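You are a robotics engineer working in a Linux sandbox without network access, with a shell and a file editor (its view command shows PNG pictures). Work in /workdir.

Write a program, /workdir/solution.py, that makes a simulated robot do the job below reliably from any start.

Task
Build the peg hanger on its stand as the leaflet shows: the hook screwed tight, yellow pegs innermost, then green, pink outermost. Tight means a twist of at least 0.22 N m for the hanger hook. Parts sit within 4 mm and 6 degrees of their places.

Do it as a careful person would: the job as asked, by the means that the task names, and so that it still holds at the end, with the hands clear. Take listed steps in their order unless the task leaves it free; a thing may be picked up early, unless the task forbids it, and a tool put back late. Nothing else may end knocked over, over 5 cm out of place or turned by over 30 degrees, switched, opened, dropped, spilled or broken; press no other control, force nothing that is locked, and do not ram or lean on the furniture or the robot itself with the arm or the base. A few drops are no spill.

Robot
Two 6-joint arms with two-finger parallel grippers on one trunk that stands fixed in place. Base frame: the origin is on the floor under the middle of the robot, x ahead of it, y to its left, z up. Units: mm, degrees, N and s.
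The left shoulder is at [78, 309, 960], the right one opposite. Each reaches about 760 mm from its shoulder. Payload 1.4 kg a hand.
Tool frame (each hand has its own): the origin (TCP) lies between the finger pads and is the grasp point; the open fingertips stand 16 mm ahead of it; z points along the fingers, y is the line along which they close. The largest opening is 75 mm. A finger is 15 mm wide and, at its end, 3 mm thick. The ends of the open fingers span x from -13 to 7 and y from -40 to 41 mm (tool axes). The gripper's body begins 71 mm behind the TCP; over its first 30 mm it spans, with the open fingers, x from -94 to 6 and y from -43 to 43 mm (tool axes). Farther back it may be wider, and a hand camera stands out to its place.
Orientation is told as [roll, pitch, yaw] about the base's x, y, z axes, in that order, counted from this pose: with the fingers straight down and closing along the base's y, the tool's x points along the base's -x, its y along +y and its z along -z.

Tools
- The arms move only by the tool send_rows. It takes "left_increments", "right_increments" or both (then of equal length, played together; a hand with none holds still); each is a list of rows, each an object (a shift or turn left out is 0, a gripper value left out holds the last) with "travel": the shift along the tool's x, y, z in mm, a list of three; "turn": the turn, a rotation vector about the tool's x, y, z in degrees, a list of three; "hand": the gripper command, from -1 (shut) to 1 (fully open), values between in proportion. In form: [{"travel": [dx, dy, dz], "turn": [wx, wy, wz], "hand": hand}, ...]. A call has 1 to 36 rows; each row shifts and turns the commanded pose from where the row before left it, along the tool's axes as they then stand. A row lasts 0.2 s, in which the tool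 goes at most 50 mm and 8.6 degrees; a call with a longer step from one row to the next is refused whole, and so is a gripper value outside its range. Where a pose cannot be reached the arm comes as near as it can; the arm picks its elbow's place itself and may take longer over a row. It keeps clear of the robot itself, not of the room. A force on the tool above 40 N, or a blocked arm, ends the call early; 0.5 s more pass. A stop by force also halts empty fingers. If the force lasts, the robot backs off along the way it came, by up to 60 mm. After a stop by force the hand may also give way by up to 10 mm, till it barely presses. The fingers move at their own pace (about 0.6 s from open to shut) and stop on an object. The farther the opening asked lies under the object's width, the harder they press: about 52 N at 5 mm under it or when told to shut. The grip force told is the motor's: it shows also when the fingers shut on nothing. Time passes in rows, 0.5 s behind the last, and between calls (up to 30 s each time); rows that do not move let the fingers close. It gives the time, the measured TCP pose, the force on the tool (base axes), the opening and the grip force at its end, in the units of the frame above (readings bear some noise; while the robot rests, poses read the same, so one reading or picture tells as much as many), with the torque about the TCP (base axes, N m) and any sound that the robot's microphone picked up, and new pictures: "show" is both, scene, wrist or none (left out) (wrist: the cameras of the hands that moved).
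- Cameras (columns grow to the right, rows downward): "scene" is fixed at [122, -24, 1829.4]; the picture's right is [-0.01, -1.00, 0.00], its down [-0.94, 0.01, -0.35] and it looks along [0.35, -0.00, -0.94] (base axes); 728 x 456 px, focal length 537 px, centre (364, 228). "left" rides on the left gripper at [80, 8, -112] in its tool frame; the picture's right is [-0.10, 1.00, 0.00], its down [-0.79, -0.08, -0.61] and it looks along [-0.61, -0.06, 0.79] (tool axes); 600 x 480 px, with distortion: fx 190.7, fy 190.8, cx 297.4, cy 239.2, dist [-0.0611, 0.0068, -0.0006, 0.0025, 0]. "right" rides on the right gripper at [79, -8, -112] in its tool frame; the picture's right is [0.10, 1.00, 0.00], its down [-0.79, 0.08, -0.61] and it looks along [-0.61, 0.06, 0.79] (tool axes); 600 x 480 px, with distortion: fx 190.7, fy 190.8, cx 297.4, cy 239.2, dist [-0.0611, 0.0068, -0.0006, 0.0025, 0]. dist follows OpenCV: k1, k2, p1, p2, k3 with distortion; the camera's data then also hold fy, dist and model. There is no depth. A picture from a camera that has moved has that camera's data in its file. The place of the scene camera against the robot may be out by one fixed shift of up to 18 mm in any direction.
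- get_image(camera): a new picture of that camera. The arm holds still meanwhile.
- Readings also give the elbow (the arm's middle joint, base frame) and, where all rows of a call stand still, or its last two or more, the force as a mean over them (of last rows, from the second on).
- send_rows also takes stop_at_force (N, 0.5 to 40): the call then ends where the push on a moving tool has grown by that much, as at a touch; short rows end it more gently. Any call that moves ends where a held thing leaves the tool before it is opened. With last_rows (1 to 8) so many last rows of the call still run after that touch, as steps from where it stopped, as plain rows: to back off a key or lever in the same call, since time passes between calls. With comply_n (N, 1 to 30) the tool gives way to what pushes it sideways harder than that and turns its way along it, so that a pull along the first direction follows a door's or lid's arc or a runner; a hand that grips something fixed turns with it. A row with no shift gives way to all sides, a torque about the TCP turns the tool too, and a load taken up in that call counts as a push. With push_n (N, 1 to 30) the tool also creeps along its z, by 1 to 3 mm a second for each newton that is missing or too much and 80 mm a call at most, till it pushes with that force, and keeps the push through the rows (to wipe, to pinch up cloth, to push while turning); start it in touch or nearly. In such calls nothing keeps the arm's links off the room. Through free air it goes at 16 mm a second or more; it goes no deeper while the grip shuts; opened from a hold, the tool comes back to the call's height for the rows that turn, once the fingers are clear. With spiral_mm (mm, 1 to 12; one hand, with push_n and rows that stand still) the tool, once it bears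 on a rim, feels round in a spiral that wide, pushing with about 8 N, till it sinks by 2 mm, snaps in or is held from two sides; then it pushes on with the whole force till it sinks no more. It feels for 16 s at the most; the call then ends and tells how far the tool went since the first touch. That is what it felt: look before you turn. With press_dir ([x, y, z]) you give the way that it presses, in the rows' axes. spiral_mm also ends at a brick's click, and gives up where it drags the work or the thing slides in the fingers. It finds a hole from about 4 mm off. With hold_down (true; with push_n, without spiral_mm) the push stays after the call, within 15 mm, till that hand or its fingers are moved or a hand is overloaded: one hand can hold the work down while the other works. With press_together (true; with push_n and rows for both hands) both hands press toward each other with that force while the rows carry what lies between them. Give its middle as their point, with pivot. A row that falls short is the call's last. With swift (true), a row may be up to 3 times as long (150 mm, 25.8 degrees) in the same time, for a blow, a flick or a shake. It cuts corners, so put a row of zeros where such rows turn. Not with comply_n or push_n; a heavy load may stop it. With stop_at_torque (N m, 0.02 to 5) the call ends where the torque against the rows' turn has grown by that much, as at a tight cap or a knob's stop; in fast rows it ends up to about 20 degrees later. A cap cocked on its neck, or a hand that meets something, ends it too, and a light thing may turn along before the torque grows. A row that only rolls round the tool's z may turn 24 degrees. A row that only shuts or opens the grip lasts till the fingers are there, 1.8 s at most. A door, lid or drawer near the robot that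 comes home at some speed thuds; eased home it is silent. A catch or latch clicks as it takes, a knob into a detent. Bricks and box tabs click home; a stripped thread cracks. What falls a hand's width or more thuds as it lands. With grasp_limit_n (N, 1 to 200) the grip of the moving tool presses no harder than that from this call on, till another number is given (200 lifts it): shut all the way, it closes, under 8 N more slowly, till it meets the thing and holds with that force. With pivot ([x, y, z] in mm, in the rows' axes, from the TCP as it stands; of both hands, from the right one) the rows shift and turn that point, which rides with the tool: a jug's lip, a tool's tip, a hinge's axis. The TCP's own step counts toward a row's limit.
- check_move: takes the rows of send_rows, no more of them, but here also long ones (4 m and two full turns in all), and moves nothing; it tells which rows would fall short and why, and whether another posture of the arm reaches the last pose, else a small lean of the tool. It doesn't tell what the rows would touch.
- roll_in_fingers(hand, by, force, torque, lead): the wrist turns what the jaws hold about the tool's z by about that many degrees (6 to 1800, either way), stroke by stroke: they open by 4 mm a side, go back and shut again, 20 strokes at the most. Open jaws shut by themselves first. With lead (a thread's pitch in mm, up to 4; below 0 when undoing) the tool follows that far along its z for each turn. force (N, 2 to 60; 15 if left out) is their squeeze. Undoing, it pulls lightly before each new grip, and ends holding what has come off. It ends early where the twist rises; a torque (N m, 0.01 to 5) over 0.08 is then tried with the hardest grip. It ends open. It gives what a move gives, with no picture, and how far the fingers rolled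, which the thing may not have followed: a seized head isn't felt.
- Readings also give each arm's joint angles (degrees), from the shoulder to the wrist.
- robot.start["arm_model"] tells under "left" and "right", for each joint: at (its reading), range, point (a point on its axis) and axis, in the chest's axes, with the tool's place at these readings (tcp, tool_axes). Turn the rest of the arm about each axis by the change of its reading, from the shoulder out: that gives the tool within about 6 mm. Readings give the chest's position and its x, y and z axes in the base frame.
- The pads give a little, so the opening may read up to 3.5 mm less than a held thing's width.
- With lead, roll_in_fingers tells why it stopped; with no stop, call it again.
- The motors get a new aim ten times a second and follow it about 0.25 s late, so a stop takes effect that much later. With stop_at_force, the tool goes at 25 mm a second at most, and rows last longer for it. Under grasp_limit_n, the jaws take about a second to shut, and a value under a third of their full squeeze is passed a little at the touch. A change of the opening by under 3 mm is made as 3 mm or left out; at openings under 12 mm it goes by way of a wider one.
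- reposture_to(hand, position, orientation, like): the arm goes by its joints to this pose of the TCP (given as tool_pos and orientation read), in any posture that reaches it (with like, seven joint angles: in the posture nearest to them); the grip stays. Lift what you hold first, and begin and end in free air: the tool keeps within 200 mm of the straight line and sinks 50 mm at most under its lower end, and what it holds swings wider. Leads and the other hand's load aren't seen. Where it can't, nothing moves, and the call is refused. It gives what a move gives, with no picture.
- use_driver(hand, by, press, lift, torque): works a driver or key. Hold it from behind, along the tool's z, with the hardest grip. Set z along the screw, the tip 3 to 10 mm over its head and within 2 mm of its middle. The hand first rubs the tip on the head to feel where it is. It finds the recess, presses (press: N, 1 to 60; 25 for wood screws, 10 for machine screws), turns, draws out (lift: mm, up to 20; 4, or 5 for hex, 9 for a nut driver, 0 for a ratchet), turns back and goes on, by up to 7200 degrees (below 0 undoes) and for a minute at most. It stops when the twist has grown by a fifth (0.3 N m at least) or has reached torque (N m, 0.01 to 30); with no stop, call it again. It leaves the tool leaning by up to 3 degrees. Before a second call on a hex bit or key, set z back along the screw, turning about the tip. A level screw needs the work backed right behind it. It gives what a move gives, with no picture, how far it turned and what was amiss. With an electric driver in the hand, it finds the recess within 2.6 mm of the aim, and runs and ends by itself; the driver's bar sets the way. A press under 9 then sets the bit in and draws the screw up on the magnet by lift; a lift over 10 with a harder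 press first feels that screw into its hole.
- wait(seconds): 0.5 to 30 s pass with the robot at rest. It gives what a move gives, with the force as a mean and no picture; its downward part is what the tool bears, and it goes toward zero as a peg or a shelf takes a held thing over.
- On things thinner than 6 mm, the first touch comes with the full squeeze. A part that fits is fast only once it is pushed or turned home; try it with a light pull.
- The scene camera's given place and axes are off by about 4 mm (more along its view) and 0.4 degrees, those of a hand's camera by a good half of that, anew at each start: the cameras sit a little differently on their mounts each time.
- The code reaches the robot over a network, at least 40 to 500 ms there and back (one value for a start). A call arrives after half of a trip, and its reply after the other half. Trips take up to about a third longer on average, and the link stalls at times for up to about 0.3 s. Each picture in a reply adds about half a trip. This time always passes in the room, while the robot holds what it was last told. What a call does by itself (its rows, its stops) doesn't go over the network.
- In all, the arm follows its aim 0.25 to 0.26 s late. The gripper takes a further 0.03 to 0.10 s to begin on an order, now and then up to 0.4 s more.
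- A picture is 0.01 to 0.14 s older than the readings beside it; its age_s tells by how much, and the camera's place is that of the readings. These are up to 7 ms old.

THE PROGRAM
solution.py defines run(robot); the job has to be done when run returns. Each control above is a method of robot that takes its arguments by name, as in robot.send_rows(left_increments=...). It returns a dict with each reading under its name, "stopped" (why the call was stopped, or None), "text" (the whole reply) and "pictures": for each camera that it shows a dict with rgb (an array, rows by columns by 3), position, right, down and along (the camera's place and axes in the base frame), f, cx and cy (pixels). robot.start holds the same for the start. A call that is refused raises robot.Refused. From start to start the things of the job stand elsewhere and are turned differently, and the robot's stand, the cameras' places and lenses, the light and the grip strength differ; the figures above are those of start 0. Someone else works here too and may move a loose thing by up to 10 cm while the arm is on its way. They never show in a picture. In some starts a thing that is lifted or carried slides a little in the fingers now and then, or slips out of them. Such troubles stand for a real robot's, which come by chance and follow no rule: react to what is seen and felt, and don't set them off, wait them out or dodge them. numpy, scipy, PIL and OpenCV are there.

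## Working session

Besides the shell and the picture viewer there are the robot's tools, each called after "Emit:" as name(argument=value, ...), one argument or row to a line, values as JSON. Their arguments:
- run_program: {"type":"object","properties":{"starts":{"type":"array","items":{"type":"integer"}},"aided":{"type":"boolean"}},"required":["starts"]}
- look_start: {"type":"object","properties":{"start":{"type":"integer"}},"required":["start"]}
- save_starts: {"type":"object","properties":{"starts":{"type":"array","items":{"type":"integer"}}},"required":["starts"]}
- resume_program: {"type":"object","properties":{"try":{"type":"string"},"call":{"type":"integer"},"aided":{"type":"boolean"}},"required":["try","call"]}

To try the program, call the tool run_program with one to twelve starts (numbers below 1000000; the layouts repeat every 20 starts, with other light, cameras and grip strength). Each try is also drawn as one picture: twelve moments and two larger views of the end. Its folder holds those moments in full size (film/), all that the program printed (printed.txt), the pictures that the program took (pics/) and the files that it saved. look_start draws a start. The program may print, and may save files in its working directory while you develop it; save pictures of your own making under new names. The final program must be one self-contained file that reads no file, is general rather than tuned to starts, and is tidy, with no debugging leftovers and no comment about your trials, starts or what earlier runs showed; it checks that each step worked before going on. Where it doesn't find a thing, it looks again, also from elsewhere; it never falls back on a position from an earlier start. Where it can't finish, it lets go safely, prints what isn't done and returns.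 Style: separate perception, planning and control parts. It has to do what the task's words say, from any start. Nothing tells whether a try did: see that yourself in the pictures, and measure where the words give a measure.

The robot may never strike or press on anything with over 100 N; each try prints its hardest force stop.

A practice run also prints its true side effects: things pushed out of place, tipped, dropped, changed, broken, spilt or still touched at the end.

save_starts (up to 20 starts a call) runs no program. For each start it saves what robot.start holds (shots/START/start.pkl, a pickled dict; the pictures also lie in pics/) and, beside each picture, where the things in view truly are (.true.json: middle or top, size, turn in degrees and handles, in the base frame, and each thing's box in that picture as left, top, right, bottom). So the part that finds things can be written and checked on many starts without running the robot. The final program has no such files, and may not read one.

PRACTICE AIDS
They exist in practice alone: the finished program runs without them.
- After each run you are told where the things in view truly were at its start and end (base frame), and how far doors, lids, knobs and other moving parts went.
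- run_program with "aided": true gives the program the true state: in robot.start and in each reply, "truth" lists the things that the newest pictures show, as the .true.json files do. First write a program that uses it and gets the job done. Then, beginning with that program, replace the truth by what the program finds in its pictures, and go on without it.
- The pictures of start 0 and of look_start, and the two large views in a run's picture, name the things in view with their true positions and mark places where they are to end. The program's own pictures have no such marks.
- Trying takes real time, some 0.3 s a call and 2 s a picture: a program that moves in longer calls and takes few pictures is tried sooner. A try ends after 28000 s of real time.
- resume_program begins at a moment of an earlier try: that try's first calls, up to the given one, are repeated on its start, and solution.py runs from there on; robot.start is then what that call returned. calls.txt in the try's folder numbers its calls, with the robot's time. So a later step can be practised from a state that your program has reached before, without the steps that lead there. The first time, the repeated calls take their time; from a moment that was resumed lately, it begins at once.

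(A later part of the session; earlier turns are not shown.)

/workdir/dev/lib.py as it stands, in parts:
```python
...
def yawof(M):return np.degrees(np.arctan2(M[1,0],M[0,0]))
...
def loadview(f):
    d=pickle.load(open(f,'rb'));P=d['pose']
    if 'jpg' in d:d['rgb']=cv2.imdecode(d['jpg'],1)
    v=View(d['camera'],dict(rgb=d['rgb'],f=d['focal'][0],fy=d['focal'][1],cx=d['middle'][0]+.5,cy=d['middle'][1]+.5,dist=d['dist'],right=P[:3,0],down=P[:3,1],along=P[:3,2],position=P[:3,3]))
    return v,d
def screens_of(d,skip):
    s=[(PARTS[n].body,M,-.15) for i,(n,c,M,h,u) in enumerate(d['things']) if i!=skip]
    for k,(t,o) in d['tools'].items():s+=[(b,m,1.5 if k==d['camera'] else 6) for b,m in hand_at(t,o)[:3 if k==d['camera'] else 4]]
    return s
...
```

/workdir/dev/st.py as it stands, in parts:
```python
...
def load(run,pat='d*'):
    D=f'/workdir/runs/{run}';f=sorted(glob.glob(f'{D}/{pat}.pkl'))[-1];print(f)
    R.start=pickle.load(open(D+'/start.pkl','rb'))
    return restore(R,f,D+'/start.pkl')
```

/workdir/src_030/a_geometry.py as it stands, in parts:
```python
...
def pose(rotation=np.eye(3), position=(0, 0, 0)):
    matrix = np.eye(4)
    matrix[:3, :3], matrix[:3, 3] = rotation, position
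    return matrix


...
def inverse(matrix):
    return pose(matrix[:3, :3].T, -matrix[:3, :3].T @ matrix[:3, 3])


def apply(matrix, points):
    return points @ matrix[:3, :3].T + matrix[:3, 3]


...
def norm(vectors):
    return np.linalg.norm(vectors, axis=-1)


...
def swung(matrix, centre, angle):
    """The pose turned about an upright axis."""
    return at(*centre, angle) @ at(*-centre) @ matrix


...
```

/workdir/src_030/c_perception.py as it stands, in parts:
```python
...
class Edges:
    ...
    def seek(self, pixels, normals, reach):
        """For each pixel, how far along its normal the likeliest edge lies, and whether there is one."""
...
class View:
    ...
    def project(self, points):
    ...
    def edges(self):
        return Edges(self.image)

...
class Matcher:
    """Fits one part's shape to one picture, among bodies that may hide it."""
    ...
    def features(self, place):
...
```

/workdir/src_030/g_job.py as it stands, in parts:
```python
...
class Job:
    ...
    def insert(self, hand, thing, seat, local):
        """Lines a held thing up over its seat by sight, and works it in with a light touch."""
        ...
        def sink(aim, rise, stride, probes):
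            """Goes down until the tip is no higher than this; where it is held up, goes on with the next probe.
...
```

```bash
cd /workdir && cat dev/lib.py | head -50; cat > dev/m7.py <<'E'
import sys,glob,re;sys.path.insert(0,'/workdir/dev')
from lib import *
for D in sorted(glob.glob('/workdir/runs/030_start*')):
    L=open(D+'/log.txt').read()
    for n,tie in re.findall(r'see #(\d+) [^\n]*\n[^\n]*sink[^\n]*\n[^\n]*tie \[([^]]*)\]',L):
        tie=np.array(tie.split(),float)
        if norm(tie[:2])<2.5:continue
        v,d=loadview(f'{D}/v{int(n):03d}.pkl');T=d['things']
        peg=next(M for name,c,M,h,u in T if h)
        i=min((i for i,t in enumerate(T) if t[0]=='arm'),key=lambda i:norm(T[i][2][:2,3]-peg[:2,3]))
        hub=next(M for name,c,M,h,u in T if name=='hub');A=T[i][2]
        ang=np.degrees(np.cross(peg[:2,3]-hub[:2,3],tie[:2])/norm(peg[:2,3]-hub[:2,3])**2)
        row=[]
        for P in (A,swung(A,hub[:3,3],ang)):
            m=Matcher(v,ARM,'blue',screens_of(d,i));f=m.features(P);px=v.project(apply(P,f.points))
            off,found=m.edges.seek(px,f.normals,2.5)
            o=[]
            for z in(0,-ARM_THICK):
                k=found&f.outer&(np.abs(f.points[:,2]-z)<.01)&(np.abs(f.normals[:,1])>.8)
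                up=v.project(apply(P,f.points[k]+Z))-px[k];s=(up*f.normals[k]).sum(1)
                o.append((np.median(off[k]*np.sign(s)),np.median(off[k]/s),k.sum()))
            row.append(f'growth {(o[0][0]-o[1][0])/2:5.2f}px thick {o[0][1]-o[1][1]:5.2f}mm')
        e=apply(inverse(A),v.pose[:3,3])
        print(D[-3:],n,v.camera,tie,f'{ang:.1f}',*row,'eye',e.round())
E
python3 dev/m7.py 2>&1 | grep -v Deprec
```

```text
"""loads the source pieces into one namespace"""
import glob,sys,pickle,time
for _f in sorted(glob.glob('/workdir/src/[a-z]_*.py')):
    exec(compile(open(_f).read(),_f,'exec'),globals())
np.set_printoptions(suppress=True,linewidth=200,precision=2)
def overlay(view,items,sc=2,crop=None,screens=()):
    im=cv2.resize(view.image.astype(np.uint8),None,fx=sc,fy=sc,interpolation=cv2.INTER_CUBIC)
    for it in items:
        part,M=it[:2];col=it[2] if len(it)>2 else (255,0,0)
        pts=Matcher(view,part,'blue',[s for s in screens if not(s[0] is part.body and np.allclose(s[1],M,atol=12))]).features(M).points
        for p in view.project(apply(M,pts)):cv2.circle(im,tuple(np.round(((p+.5)*sc-.5)*16).astype(int)),11,col,-1,cv2.LINE_AA,4)
    if view.camera!='scene':im=im[::-1,::-1]
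    if crop:im=im[crop[1]*sc:crop[3]*sc,crop[0]*sc:crop[2]*sc]
    return np.ascontiguousarray(im)
def tile(ims,cols,out):
    from PIL import Image
    h=max(i.shape[0] for i in ims);w=max(i.shape[1] for i in ims);W=np.zeros((h*((len(ims)+cols-1)//cols),w*cols,3),np.uint8)
    for i,m in enumerate(ims):W[i//cols*h:i//cols*h+m.shape[0],i%cols*w:i%cols*w+m.shape[1]]=m
    Image.fromarray(W).save(out)
def yawof(M):return np.degrees(np.arctan2(M[1,0],M[0,0]))
PARTS={p.name:p for p in(STAND,HUB,ARM,HOOK,PEG,RACK,RAILS,LEAFLET)}
def loadview(f):
    d=pickle.load(open(f,'rb'));P=d['pose']
    if 'jpg' in d:d['rgb']=cv2.imdecode(d['jpg'],1)
    v=View(d['camera'],dict(rgb=d['rgb'],f=d['focal'][0],fy=d['focal'][1],cx=d['middle'][0]+.5,cy=d['middle'][1]+.5,dist=d['dist'],right=P[:3,0],down=P[:3,1],along=P[:3,2],position=P[:3,3]))
    return v,d
def screens_of(d,skip):
    s=[(PARTS[n].body,M,-.15) for i,(n,c,M,h,u) in enumerate(d['things']) if i!=skip]
    for k,(t,o) in d['tools'].items():s+=[(b,m,1.5 if k==d['camera'] else 6) for b,m in hand_at(t,o)[:3 if k==d['camera'] else 4]]
    return s
def matcher_of(v,d,i):
    name,col=d['things'][i][:2]
    return Matcher(v,PARTS[name],col,screens_of(d,i),[(PARTS[n].body,M,2) for k,(n,c,M,h,u) in enumerate(d['things']) if k!=i and c==col])
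  ang=np.degrees(np.cross(peg[:2,3]-hub[:2,3],tie[:2])/norm(peg[:2,3]-hub[:2,3])**2)
103 165 left [ 2.65 -3.    0.44] -3.3 growth  0.16px thick  0.22mm growth  0.42px thick  0.59mm eye [  0. 145.  -0.]
103 215 left [ 4.31 -6.07  2.02] -3.9 growth  0.07px thick  0.09mm growth  0.37px thick  0.55mm eye [103. 111. -24.]
103 261 left [ 1.07 -2.87  1.45] -1.1 growth  0.19px thick  0.30mm growth  0.32px thick  0.48mm eye [110. 133. -25.]
103 285 right [2.   2.52 0.36] 1.2 growth  0.05px thick  0.07mm growth  0.17px thick  0.26mm eye [  70. -151.   19.]
t84 184 left [ 3.84 -2.7   0.75] -2.4 growth  0.29px thick  0.41mm growth  0.49px thick  0.69mm eye [ 35. 140.  -9.]
t84 279 right [-2.96  0.41 -3.98] -0.7 growth  0.32px thick  0.46mm growth  0.31px thick  0.48mm eye [  61. -148.    9.]
t85 179 left [ 3.32 -5.66  0.92] -3.4 growth  0.13px thick  0.21mm growth  0.40px thick  0.65mm eye [ 98. 113.  -9.]
t85 221 left [ 0.95 -3.16  3.21] -1.1 growth  0.14px thick  0.20mm growth  0.27px thick  0.44mm eye [111. 133.  -5.]
t87 191 left [ 1.95 -4.21  1.15] -2.3 growth  0.26px thick  0.39mm growth  0.28px thick  0.47mm eye [105. 116. -12.]
t87 230 left [ 0.88 -2.98  0.92] -1.1 growth  0.19px thick  0.32mm growth  0.33px thick  0.53mm eye [111. 136.  -7.]
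t88 178 left [ 3.95 -3.36  1.32] -2.7 growth  0.26px thick  0.36mm growth  0.55px thick  0.76mm eye [ 31. 136. -20.]
t88 222 left [ 2.55 -3.91  0.98] -1.8 growth  0.21px thick  0.33mm growth  0.32px thick  0.55mm eye [110. 130.  -6.]
t88 243 right [1.77 2.15 0.19] 1.1 growth  0.18px thick  0.28mm growth  0.34px thick  0.51mm eye [  75. -143.   24.]
t89 180 left [ 3.49 -3.56  1.57] -2.6 growth  0.19px thick  0.26mm growth  0.51px thick  0.76mm eye [ 31. 139. -24.]
t89 221 left [ 4.28 -6.33  0.96] -2.9 growth  0.09px thick  0.14mm growth  0.35px thick  0.58mm eye [112. 129.  -5.]
t90 130 left [ 1.64 -3.53  0.01] -3.1 growth  0.07px thick  0.07mm growth  0.39px thick  0.53mm eye [-13. 144.  16.]
t90 171 left [ 5.57 -6.08  0.94] -4.3 growth -0.14px thick -0.14mm growth  0.31px thick  0.47mm eye [ 69. 127.  -9.]
t90 214 left [ 1.78 -3.11  1.02] -1.3 growth  0.20px thick  0.29mm growth  0.35px thick  0.56mm eye [103. 134.  -7.]
t91 188 left [ 5.95 -2.02  1.05] -2.9 growth  0.06px thick  0.07mm growth  0.28px thick  0.41mm eye [ 34. 143.  -9.]
t93 122 left [ 1.39 -2.12  0.6 ] -2.1 growth  0.04px thick  0.04mm growth  0.28px thick  0.34mm eye [ -8. 141.  18.]
t93 163 left [ 3.35 -5.91  1.16] -3.5 growth  0.04px thick  0.05mm growth  0.38px thick  0.54mm eye [ 99. 108. -10.]
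t93 204 left [ 1.92 -3.45  1.23] -1.5 growth  0.13px thick  0.19mm growth  0.29px thick  0.41mm eye [106. 131.  -7.]
t94 176 left [ 3.18 -1.44  1.25] -1.7 growth  0.27px thick  0.39mm growth  0.45px thick  0.67mm eye [ 33. 143. -25.]
t94 225 left [ 2.16 -4.33  1.51] -1.8 growth  0.22px thick  0.37mm growth  0.44px thick  0.73mm eye [116. 136.  -8.]
t95 180 left [ 3.11 -1.82  0.66] -1.8 growth  0.13px thick  0.17mm growth  0.46px thick  0.66mm eye [ 26. 142. -17.]
t95 220 left [ 1.42 -3.05  0.98] -1.2 growth  0.05px thick  0.09mm growth  0.18px thick  0.31mm eye [111. 135.   1.]
t96 187 left [ 3.2  -4.57  1.64] -2.9 growth  0.13px thick  0.21mm growth  0.46px thick  0.74mm eye [ 72. 133. -24.]
t96 230 left [ 2.23 -4.33  1.11] -1.8 growth  0.22px thick  0.40mm growth  0.43px thick  0.66mm eye [117. 135.  -9.]
```

```bash
cd /workdir && python3 - <<'E'
import sys,glob;sys.path.insert(0,'/workdir/dev')
from lib import *
m=lambda a:(a)%90-45
for n in range(180,222):
    d=pickle.load(open(f'/workdir/runs/030_start96/v{n:03d}.pkl','rb'));T=d['things']
    hub=next(M for name,c,M,h,u in T if name=='hub');held=[M[:3,3].round() for name,c,M,h,u in T if h]
    print(n,d['camera'],f'{m(yawof(hub)):.1f}',[(round(yawof(M)/45)*45,round(m(yawof(M)),1)) for name,c,M,h,u in T if name=='arm'],held)
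E
awk '/^\[2270\]/,/^\[2305\]/' runs/030_start84/log.txt | grep -v "  miss" | cut -c1-200 | head -20; grep -n "2304" runs/030_start84/log.txt | head -3
```

```text
180 left -0.4 [(135, np.float64(-0.0)), (45, np.float64(-1.4)), (-45, np.float64(-1.3)), (-135, np.float64(-0.8))] []
181 left -0.4 [(135, np.float64(-0.0)), (45, np.float64(-1.4)), (-45, np.float64(-1.3)), (-135, np.float64(-0.8))] []
182 left -0.4 [(135, np.float64(-0.0)), (45, np.float64(-1.4)), (-45, np.float64(-1.3)), (-135, np.float64(-0.8))] [array([ 509., -231.,  937.])]
183 left -0.5 [(135, np.float64(-0.5)), (45, np.float64(-1.1)), (-45, np.float64(-1.4)), (-135, np.float64(-0.7))] [array([615.,  72., 971.])]
184 left -0.5 [(135, np.float64(-0.9)), (45, np.float64(-1.0)), (-45, np.float64(-1.5)), (-135, np.float64(-0.6))] [array([613.,  74., 961.])]
185 left -0.3 [(135, np.float64(-0.7)), (45, np.float64(-0.7)), (-45, np.float64(-1.5)), (-135, np.float64(-0.4))] [array([613.,  74., 942.])]
186 left 1.7 [(135, np.float64(1.5)), (45, np.float64(2.9)), (-45, np.float64(0.8)), (-135, np.float64(1.9))] [array([612.,  73., 902.])]
187 left 0.6 [(135, np.float64(0.6)), (45, np.float64(2.2)), (-45, np.float64(-0.5)), (-135, np.float64(1.8))] [array([613.,  73., 874.])]
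188 left 0.6 [(135, np.float64(0.6)), (45, np.float64(2.6)), (-45, np.float64(-0.4)), (-135, np.float64(1.8))] []
189 right 0.3 [(135, np.float64(0.3)), (45, np.float64(2.2)), (-45, np.float64(-0.7)), (-135, np.float64(1.6))] []
190 right 0.3 [(135, np.float64(0.3)), (45, np.float64(2.2)), (-45, np.float64(-0.7)), (-135, np.float64(1.6))] []
191 right 0.3 [(135, np.float64(0.3)), (45, np.float64(2.2)), (-45, np.float64(-0.7)), (-135, np.float64(1.6))] []
192 right 0.3 [(135, np.float64(0.3)), (45, np.float64(2.2)), (-45, np.float64(-0.7)), (-135, np.float64(1.6))] [array([ 459., -325.,  939.])]
193 right -0.0 [(135, np.float64(0.3)), (45, np.float64(1.9)), (-45, np.float64(-0.5)), (-135, np.float64(0.5))] [array([459., -80., 972.])]
194 right -0.4 [(135, np.float64(0.6)), (45, np.float64(0.1)), (-45, np.float64(-0.3)), (-135, np.float64(0.5))] [array([456., -78., 964.])]
195 right -0.2 [(135, np.float64(0.8)), (45, np.float64(0.2)), (-45, np.float64(-0.2)), (-135, np.float64(0.4))] [array([456., -78., 946.])]
196 right -0.7 [(135, np.float64(0.3)), (45, np.float64(-0.2)), (-45, np.float64(-0.7)), (-135, np.float64(-0.2))] [array([455., -77., 911.])]
197 right -1.1 [(135, np.float64(-0.2)), (45, np.float64(-0.7)), (-45, np.float64(-1.3)), (-135, np.float64(-0.8))] [array([457., -77., 877.])]
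198 right -1.0 [(135, np.float64(-0.1)), (45, np.float64(-0.6)), (-45, np.float64(-1.0)), (-135, np.float64(-0.9))] []
199 right -1.1 [(135, np.float64(-0.1)), (45, np.float64(-0.7)), (-45, np.float64(-1.0)), (-135, np.float64(-0.9))] []
200 right -1.1 [(135, np.float64(-0.1)), (45, np.float64(-0.7)), (-45, np.float64(-1.0)), (-135, np.float64(-0.9))] []
201 right -1.0 [(135, np.float64(-0.1)), (45, np.float64(-0.7)), (-45, np.float64(-1.0)), (-135, np.float64(-0.9))] []
202 right -1.0 [(135, np.float64(-0.1)), (45, np.float64(-0.7)), (-45, np.float64(-1.0)), (-135, np.float64(-0.9))] [array([ 559., -233.,  937.])]
203 right -1.4 [(135, np.float64(-0.5)), (45, np.float64(-1.2)), (-45, np.float64(-1.8)), (-135, np.float64(-1.4))] [array([611., -79., 974.])]
204 right -3.5 [(135, np.float64(-2.6)), (45, np.float64(-3.4)), (-45, np.float64(-4.4)), (-135, np.float64(-3.8))] [array([608., -83., 960.])]
205 right -3.7 [(135, np.float64(-2.7)), (45, np.float64(-3.5)), (-45, np.float64(-5.7)), (-135, np.float64(-4.1))] [array([604., -87., 943.])]
206 right -3.0 [(135, np.float64(-2.0)), (45, np.float64(-2.7)), (-45, np.float64(-5.6)), (-135, np.float64(-3.5))] [array([604., -86., 905.])]
207 right -2.7 [(135, np.float64(-1.3)), (45, np.float64(-2.1)), (-45, np.float64(-5.4)), (-135, np.float64(-3.2))] [array([607., -84., 877.])]
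208 right -1.1 [(135, np.float64(-0.2)), (45, np.float64(-0.9)), (-45, np.float64(-3.9)), (-135, np.float64(-1.2))] []
209 right -1.0 [(135, np.float64(-0.2)), (45, np.float64(-0.9)), (-45, np.float64(-3.8)), (-135, np.float64(-1.2))] []
210 right -1.0 [(135, np.float64(-0.2)), (45, np.float64(-0.9)), (-45, np.float64(-3.8)), (-135, np.float64(-1.2))] []
211 right -1.1 [(135, np.float64(-0.2)), (45, np.float64(-0.9)), (-45, np.float64(-3.9)), (-135, np.float64(-1.2))] []
212 right -1.1 [(135, np.float64(-0.2)), (45, np.float64(-0.9)), (-45, np.float64(-3.9)), (-135, np.float64(-1.2))] [array([ 508., -279.,  936.])]
213 right -0.9 [(135, np.float64(-0.3)), (45, np.float64(-1.2)), (-45, np.float64(-4.0)), (-135, np.float64(-1.0))] [array([457.,  75., 971.])]
214 right -0.8 [(135, np.float64(-0.2)), (45, np.float64(-1.4)), (-45, np.float64(-4.2)), (-135, np.float64(-1.2))] [array([456.,  74., 961.])]
215 right -0.7 [(135, np.float64(-0.2)), (45, np.float64(-1.4)), (-45, np.float64(-4.2)), (-135, np.float64(-1.1))] [array([457.,  75., 964.])]
216 right -0.7 [(135, np.float64(-0.2)), (45, np.float64(-1.5)), (-45, np.float64(-4.4)), (-135, np.float64(-1.4))] [array([456.,  75., 963.])]
217 right -0.6 [(135, np.float64(-0.2)), (45, np.float64(-1.4)), (-45, np.float64(-4.2)), (-135, np.float64(-1.3))] [array([458.,  73., 964.])]
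218 right 0.1 [(135, np.float64(0.5)), (45, np.float64(-0.8)), (-45, np.float64(-3.6)), (-135, np.float64(-0.4))] [array([459.,  74., 946.])]
219 right 0.9 [(135, np.float64(1.4)), (45, np.float64(0.1)), (-45, np.float64(-2.7)), (-135, np.float64(0.3))] [array([457.,  75., 910.])]
220 right 0.4 [(135, np.float64(1.2)), (45, np.float64(-0.3)), (-45, np.float64(-3.1)), (-135, np.float64(0.2))] [array([458.,  75., 877.])]
221 right 0.7 [(135, np.float64(1.4)), (45, np.float64(-0.0)), (-45, np.float64(-2.7)), (-135, np.float64(0.5))] []
[2270] grip [ 0.21 -0.13 -0.94 -0.02  0.95 -0.78]
   see #261 | stand 0.97/0.1/36 2.8 X6 | arm 0.03/0.7/225 2.8 X4 | arm 0.06/0.2/56 4.9 X10 | arm 0.01/0.6/95 4.9 X11 | arm 0.08/0.1/81 2.1 X5 | hub 0.07/0.4/81 2.0 X8 | peg 0.72/0.9/197 0.1 X0
   see #262 | stand 0.90/0.2/49 2.4 X8 | arm 0.04/0.6/221 0.5 X3 | arm 0.08/0.2/52 8.8 X23 | arm 0.06/0.5/75 3.5 X6 | arm 0.03/0.2/87 6.7 X13 | hub 0.07/0.4/86 2.5 X9 | peg 0.75/0.9/199 0.5 X1
[2282] hover [-0.3   0.24 84.93] [-0.04  0.06  0.03]
   see #263 | stand 0.83/0.2/74 2.9 X7 | arm 0.04/0.7/250 5.4 X13 | arm 0.10/0.2/66 6.2 X15 | arm 0.06/0.6/93 7.8 X18 | arm 0.10/0.2/107 8.6 X36 | hub 0.09/0.4/85 1.9 X7 | peg 0.72/0.9/189 0.3 X1
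[2287] sink 0 [ 0.56 -0.71 68.97] [-0.03  0.06  0.23] [-0.07  0.09 -0.01  0.    0.    0.01]
   see #264 | stand 0.71/0.4/136 0.9 X1 | arm 0.13/0.7/221 5.7 X162 | arm - | arm - | arm 0.21/0.2/97 6.9 X16 | hub 0.33/0.4/78 1.6 X23 | peg 0.80/0.7/149 0.3 X0
[2291] sink 0 [ 0.87  0.32 31.55] [0.04 0.11 0.02] [-0.08  0.1  -0.02 -0.    0.01  0.01]
   see #265 | stand 0.70/0.6/197 1.3 X2 | arm 0.05/0.6/165 5.7 X7 | arm - | arm - | arm 0.06/0.3/116 16.1 X37 | hub 0.31/0.6/87 2.1 X20 | peg 0.83/0.8/179 0.4 X1
[2296] sink 0 [-0.47  2.32 -1.28] [0.07 0.06 0.34] [-0.03  0.07 -0.04 -0.01  0.01  0.  ]
[2296] tie [ 1.36  1.82 -1.33]
[2296] askew 0.08
   see #266 | stand 0.72/0.5/153 0.9 X1 | arm 0.15/0.6/152 4.6 X136 | peg 0.07/0.9/178 1.3 X2 | arm 0.18/0.2/37 5.3 X15 | arm - | arm 0.17/0.3/114 5.0 X5 | hub 0.31/0.4/70 1.6 X24 | peg - | peg - | pe
[2304] SETBACK the pink peg did not stay where it was put
[2304] DUMP d0793_hang_the_pink_pegs_12 call 793 real 1475 cpu 174
[2304] FIND ['pink peg']
   see #267
   see #268 | stand 0.89/0.6/137 1.6 X3 | leaflet 0.97/0.8/188 0.7 X4 | rack 0.97/0.6/252 0.5 X1 | hub 0.34/0.5/47 6.3 X87 | hook 0.13/0.7/138 3.0 X7 | arm - | arm 0.52/0.4/52 15.9 X65 | arm 0.09/0.7/
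   see #269 | stand 0.95/0.4/59 0.9 X4 | leaflet 0.98/0.6/145 1.5 X10 | rack 1.00/0.4/212 1.2 X2 | hub 0.15/0.4/35 1.1 X8 | hook 0.08/1.0/118 4.2 X8 | arm 0.09/0.6/129 9.1 X13 | arm 0.00/0.4/39 1.9 X0
   see #270 | stand 0.97/0.4/56 0.4 X4 | leaflet 0.95/0.5/148 1.0 X2 | rack 0.99/0.3/146 0.7 X1 | hub 0.09/0.4/34 2.2 X20 | hook 0.23/0.6/70 14.8 X112 | arm 0.09/0.7/116 23.3 X48 | arm 0.08/0.3/35 14.
944:[2304] SETBACK the pink peg did not stay where it was put
945:[2304] DUMP d0793_hang_the_pink_pegs_12 call 793 real 1475 cpu 174
946:[2304] FIND ['pink peg']
```

```bash
cd /workdir && f=runs/030_start103/log.txt; for pat in "blue arm does not go in" "white hook is not in the fingers" "green peg does not go in"; do n=$(grep -n "$pat" $f | head -1 | cut -d: -f1); sed -n "$((n-18)),$((n+4))p" $f | grep -v "  miss" | cut -c1-210; echo ======; done; n=$(grep -n "did not stay" runs/030_start84/log.txt | head -1 | cut -d: -f1); sed -n "$((n-16)),$((n))p" runs/030_start84/log.txt | grep -v "  miss" | cut -c1-200
```

```text
   see #65 | stand 0.87/0.4/136 0.6 X5 | hub 0.84/0.8/172 1.0 X6 | arm 0.81/0.9/398 1.2 X7 | arm 0.78/0.9/351 0.7 X1 | arm 0.35/0.2/35 0.2 X6
[438] sink 1 [-2.2   0.19  9.4 ] [-1.91  0.46  1.4 ] [ 3.34 -3.22  1.02  0.29 -0.68 -2.98]
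   see #66 | stand 0.85/0.4/143 0.6 X5 | hub 0.79/0.8/165 1.2 X3 | arm 0.61/0.9/385 1.2 X12 | arm 0.76/0.9/355 0.4 X2 | arm 0.27/0.2/35 0.3 X2
[444] sink 2 [-2.01  0.19  9.21] [ 0.18 -0.78  0.61] [ 3.26 -3.77  2.64  1.04 -1.37 -3.21]
   see #67 | stand 0.84/0.4/139 0.9 X2 | hub 0.87/0.8/168 0.9 X4 | arm 0.75/0.9/390 0.6 X2 | arm 0.72/0.9/352 0.4 X9 | arm 0.38/0.2/41 0.4 X2
[450] sink 3 [-2.31  0.55  9.39] [0.25 1.36 0.76] [ 4.29 -3.93  0.9   0.16 -0.66 -3.74]
   see #68 | stand 0.85/0.4/141 0.6 X3 | hub 0.80/0.8/167 0.8 X1 | arm 0.77/0.9/384 2.4 X11 | arm 0.82/0.9/357 0.6 X1 | arm 0.49/0.2/37 0.4 X1
[456] sink 4 [-2.09  0.14  9.05] [-1.38 -0.96  0.22] [ 3.84 -3.55  1.21  0.27 -0.82 -3.41]
   see #69 | stand 0.83/0.4/142 1.5 X5 | hub 0.81/0.8/167 0.9 X1 | arm 0.69/0.9/390 1.4 X6 | arm 0.73/0.9/352 0.7 X4 | arm 0.31/0.2/38 0.3 X2
[462] sink 5 [-2.34  0.56  8.92] [0.77 0.34 0.56] [ 4.07 -3.84  1.66  0.6  -0.9  -3.57]
   see #70 | stand 0.83/0.4/137 1.0 X3 | hub 0.84/0.8/173 0.4 X1 | arm 0.83/0.9/391 1.7 X7 | arm 0.84/0.9/360 1.1 X2 | arm 0.32/0.2/33 0.6 X8
[467] sink 6 [-2.58  0.32  8.67] [-1.46  1.45  0.15] [ 4.14 -3.38  0.77  0.03 -0.61 -3.46]
   see #71 | stand 0.87/0.4/145 1.0 X2 | hub 0.74/0.8/167 0.5 X1 | arm 0.68/0.9/388 1.9 X8 | arm 0.82/0.9/357 0.5 X1 | arm 0.63/0.2/38 0.5 X2
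[473] sink 7 [-2.04  0.22  7.99] [-0.44 -1.26  0.2 ] [ 3.46 -3.59  2.31  0.77 -1.25 -3.26]
   see #72 | stand 0.82/0.4/143 1.5 X3 | hub 0.78/0.8/167 0.6 X1 | arm 0.70/0.9/394 0.7 X3 | arm 0.72/0.9/349 0.6 X1 | arm 0.61/0.2/42 0.5 X3
[479] sink 8 [-2.23  0.64  7.87] [0.6  1.08 0.73] [ 3.91 -3.77  1.95  0.66 -1.02 -3.51]
   see #73 | stand 0.88/0.4/142 1.4 X2 | hub 0.78/0.8/167 0.4 X1 | arm 0.75/0.9/387 1.2 X62 | arm 0.82/0.9/359 0.9 X1 | arm 0.58/0.3/29 0.3 X3
[486] sink 9 [-2.23  0.2   7.32] [-1.26 -0.33  0.2 ] [ 3.82 -3.15  1.16  0.17 -0.78 -3.25]
[486] SETBACK the blue arm does not go in
[486] DUMP d0173_put_the_arms_into_the_hub_5 call 173 real 361 cpu 44
[490] PLAN blue arm right -2.88 20.00 [599.5   62.02 898.95] [603.01  61.23 861.07] True [ 0.62  0.52 -0.59]
   see #74 | stand 0.88/0.3/95 1.4 X2 | hub 0.89/0.7/178 1.4 X14 | arm 0.80/0.9/377 0.8 X9 | arm 0.80/0.9/389 1.0 X1 | arm 0.87/0.6/102 0.8 X7
======
[781] INSPECT blue arm [True, True, True, True]
[781] JUDGE blue arm [-0.54 -0.4   1.11] 2.89 True
[781] DUMP d0277_put_the_hook_on_the_hub_1 call 277 real 546 cpu 63
[781] PLAN white hook left -8.04 44.05 [752.19 312.47 739.62] [400.  40. 740.] False [ 0.78 -0.45 -0.44]
   see #116 | hook 0.78/1.0/226 2.7 X3
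[790] pick [ 30.2    9.02 -46.03   0.17  -0.25   0.5 ] [-0.03  0.08 -0.05  0.04 -0.04  0.11]
   see #117 | hook 0.66/1.0/249 0.9 X0
[795] pick [ 0.24  2.74 -4.95 -0.05  0.1   0.46] [-0.1   0.12 -0.05  0.02 -0.02  0.13]
   see #118 | hook 0.67/1.0/242 1.2 X3
[799] pick [ 1.7  -0.24  1.49  0.01 -0.28  0.05] [-0.19  0.15 -0.02  0.    0.06  0.14]
[802] shut 43.70 44.05
   see #119 | hook 0.68/0.9/222 1.5 X1
[806] grip [-0.14 -2.58 -1.75  0.35 -0.94  0.14]
   see #120 | stand 0.86/0.5/58 1.8 X4 | hook 0.28/0.9/221 0.4 X1
[816] SETBACK the white hook is not in the fingers as it should be
[816] DUMP d0288_put_the_hook_on_the_hub_2 call 288 real 567 cpu 67
[819] PLAN white hook left -3.05 44.70 [382.19  50.27 767.03] [537.01   1.31 874.82] True [ 0.87  0.23 -0.44]
   see #121 | stand - | hub 0.77/0.5/117 1.1 X1 | arm 0.80/0.4/237 0.4 X1 | arm 0.82/0.9/185 0.6 X5 | arm 0.81/0.8/129 0.4 X1 | arm 0.93/0.6/330 0.8 X3 | hook 0.62/0.9/221 1.2 X2
======
[1920] shut 22.40 22.20
[1923] draw 0 [ 0.69 -0.01  2.55]
[1931] draw 0 [-0.33  1.4   0.23] [-0.4, 0.5, -0.7]
   see #205 | peg 0.78/0.9/197 3.1 X4
[1935] grip [-2.11  0.96 -0.57 -0.31 -0.85  0.81]
   see #206 | stand - | arm 0.86/0.8/301 1.5 X1 | arm 0.79/0.3/94 1.0 X3 | arm 0.75/0.6/95 1.3 X2 | arm 0.79/0.1/80 1.1 X5 | hub 0.88/0.2/55 0.3 X2 | peg 0.74/0.9/195 1.3 X2
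   see #207 | stand - | arm 0.80/0.7/275 2.0 X1 | arm 0.74/0.3/98 0.7 X2 | arm 0.76/0.6/88 0.8 X1 | arm 0.81/0.2/94 1.8 X7 | hub 0.90/0.4/98 0.6 X1 | peg 0.77/0.9/195 0.8 X2
[1947] hover [-2.21  2.36 84.13] [0.26 0.66 0.21]
   see #208 | stand - | arm 0.83/0.8/287 0.2 X1 | arm 0.73/0.3/93 0.2 X1 | arm 0.73/0.6/92 0.6 X1 | arm 0.86/0.2/92 1.3 X4 | hub 0.87/0.3/81 0.3 X1 | peg 0.77/0.9/193 0.7 X1
[1952] hover [-0.59  1.03 85.13] [ 0.06  0.43 -0.03]
   see #209 | stand 1.00/0.1/29 2.3 X9 | arm 0.80/0.7/259 2.3 X7 | arm 0.65/0.2/79 0.9 X6 | arm 0.65/0.6/87 0.9 X3 | arm 0.90/0.2/101 0.6 X2 | hub 0.82/0.4/103 0.6 X2 | peg 0.69/0.9/179 0.7 X1
[1956] sink 0 [ 0.07  1.32 70.31] [ 0.2   0.29 -0.05] [-0.74 -0.13  0.05 -0.11 -0.11  0.15]
   see #210 | stand 0.72/0.3/111 2.3 X10 | arm 0.77/0.8/257 7.0 X87 | arm - | arm - | arm 0.93/0.2/111 1.3 X13 | hub 0.82/0.5/103 1.8 X26 | peg 0.73/0.8/161 0.4 X0
[1961] sink 0 [12.73 -3.2  34.06] [-2.65 -1.96 -8.09] [-10.03   0.77   0.87   2.68   1.83   8.17]
[1961] SETBACK the green peg does not go in
[1961] DUMP d0634_hang_the_green_pegs_2 call 634 real 1302 cpu 118
[1966] PLAN green peg left -3.36 23.40 [612.92  76.87 968.51] [602.19  78.66 876.59] True [ 0.39 -0.85 -0.36]
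   see #211 | stand 0.86/0.1/28 3.3 X4 | arm 0.86/0.8/296 6.7 X60 | arm 0.69/0.6/114 6.7 X4 | arm 0.80/0.6/92 1.3 X2 | arm 0.90/0.3/138 1.7 X4 | hub 0.90/0.4/68 0.7 X2 | peg 0.77/0.9/195 0.3 X1
======
   see #260 | peg 0.72/0.9/179 0.6 X1
[2270] grip [ 0.21 -0.13 -0.94 -0.02  0.95 -0.78]
   see #261 | stand 0.97/0.1/36 2.8 X6 | arm 0.03/0.7/225 2.8 X4 | arm 0.06/0.2/56 4.9 X10 | arm 0.01/0.6/95 4.9 X11 | arm 0.08/0.1/81 2.1 X5 | hub 0.07/0.4/81 2.0 X8 | peg 0.72/0.9/197 0.1 X0
   see #262 | stand 0.90/0.2/49 2.4 X8 | arm 0.04/0.6/221 0.5 X3 | arm 0.08/0.2/52 8.8 X23 | arm 0.06/0.5/75 3.5 X6 | arm 0.03/0.2/87 6.7 X13 | hub 0.07/0.4/86 2.5 X9 | peg 0.75/0.9/199 0.5 X1
[2282] hover [-0.3   0.24 84.93] [-0.04  0.06  0.03]
   see #263 | stand 0.83/0.2/74 2.9 X7 | arm 0.04/0.7/250 5.4 X13 | arm 0.10/0.2/66 6.2 X15 | arm 0.06/0.6/93 7.8 X18 | arm 0.10/0.2/107 8.6 X36 | hub 0.09/0.4/85 1.9 X7 | peg 0.72/0.9/189 0.3 X1
[2287] sink 0 [ 0.56 -0.71 68.97] [-0.03  0.06  0.23] [-0.07  0.09 -0.01  0.    0.    0.01]
   see #264 | stand 0.71/0.4/136 0.9 X1 | arm 0.13/0.7/221 5.7 X162 | arm - | arm - | arm 0.21/0.2/97 6.9 X16 | hub 0.33/0.4/78 1.6 X23 | peg 0.80/0.7/149 0.3 X0
[2291] sink 0 [ 0.87  0.32 31.55] [0.04 0.11 0.02] [-0.08  0.1  -0.02 -0.    0.01  0.01]
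   see #265 | stand 0.70/0.6/197 1.3 X2 | arm 0.05/0.6/165 5.7 X7 | arm - | arm - | arm 0.06/0.3/116 16.1 X37 | hub 0.31/0.6/87 2.1 X20 | peg 0.83/0.8/179 0.4 X1
[2296] sink 0 [-0.47  2.32 -1.28] [0.07 0.06 0.34] [-0.03  0.07 -0.04 -0.01  0.01  0.  ]
[2296] tie [ 1.36  1.82 -1.33]
[2296] askew 0.08
   see #266 | stand 0.72/0.5/153 0.9 X1 | arm 0.15/0.6/152 4.6 X136 | peg 0.07/0.9/178 1.3 X2 | arm 0.18/0.2/37 5.3 X15 | arm - | arm 0.17/0.3/114 5.0 X5 | hub 0.31/0.4/70 1.6 X24 | peg - | peg - | pe
[2304] SETBACK the pink peg did not stay where it was put
```

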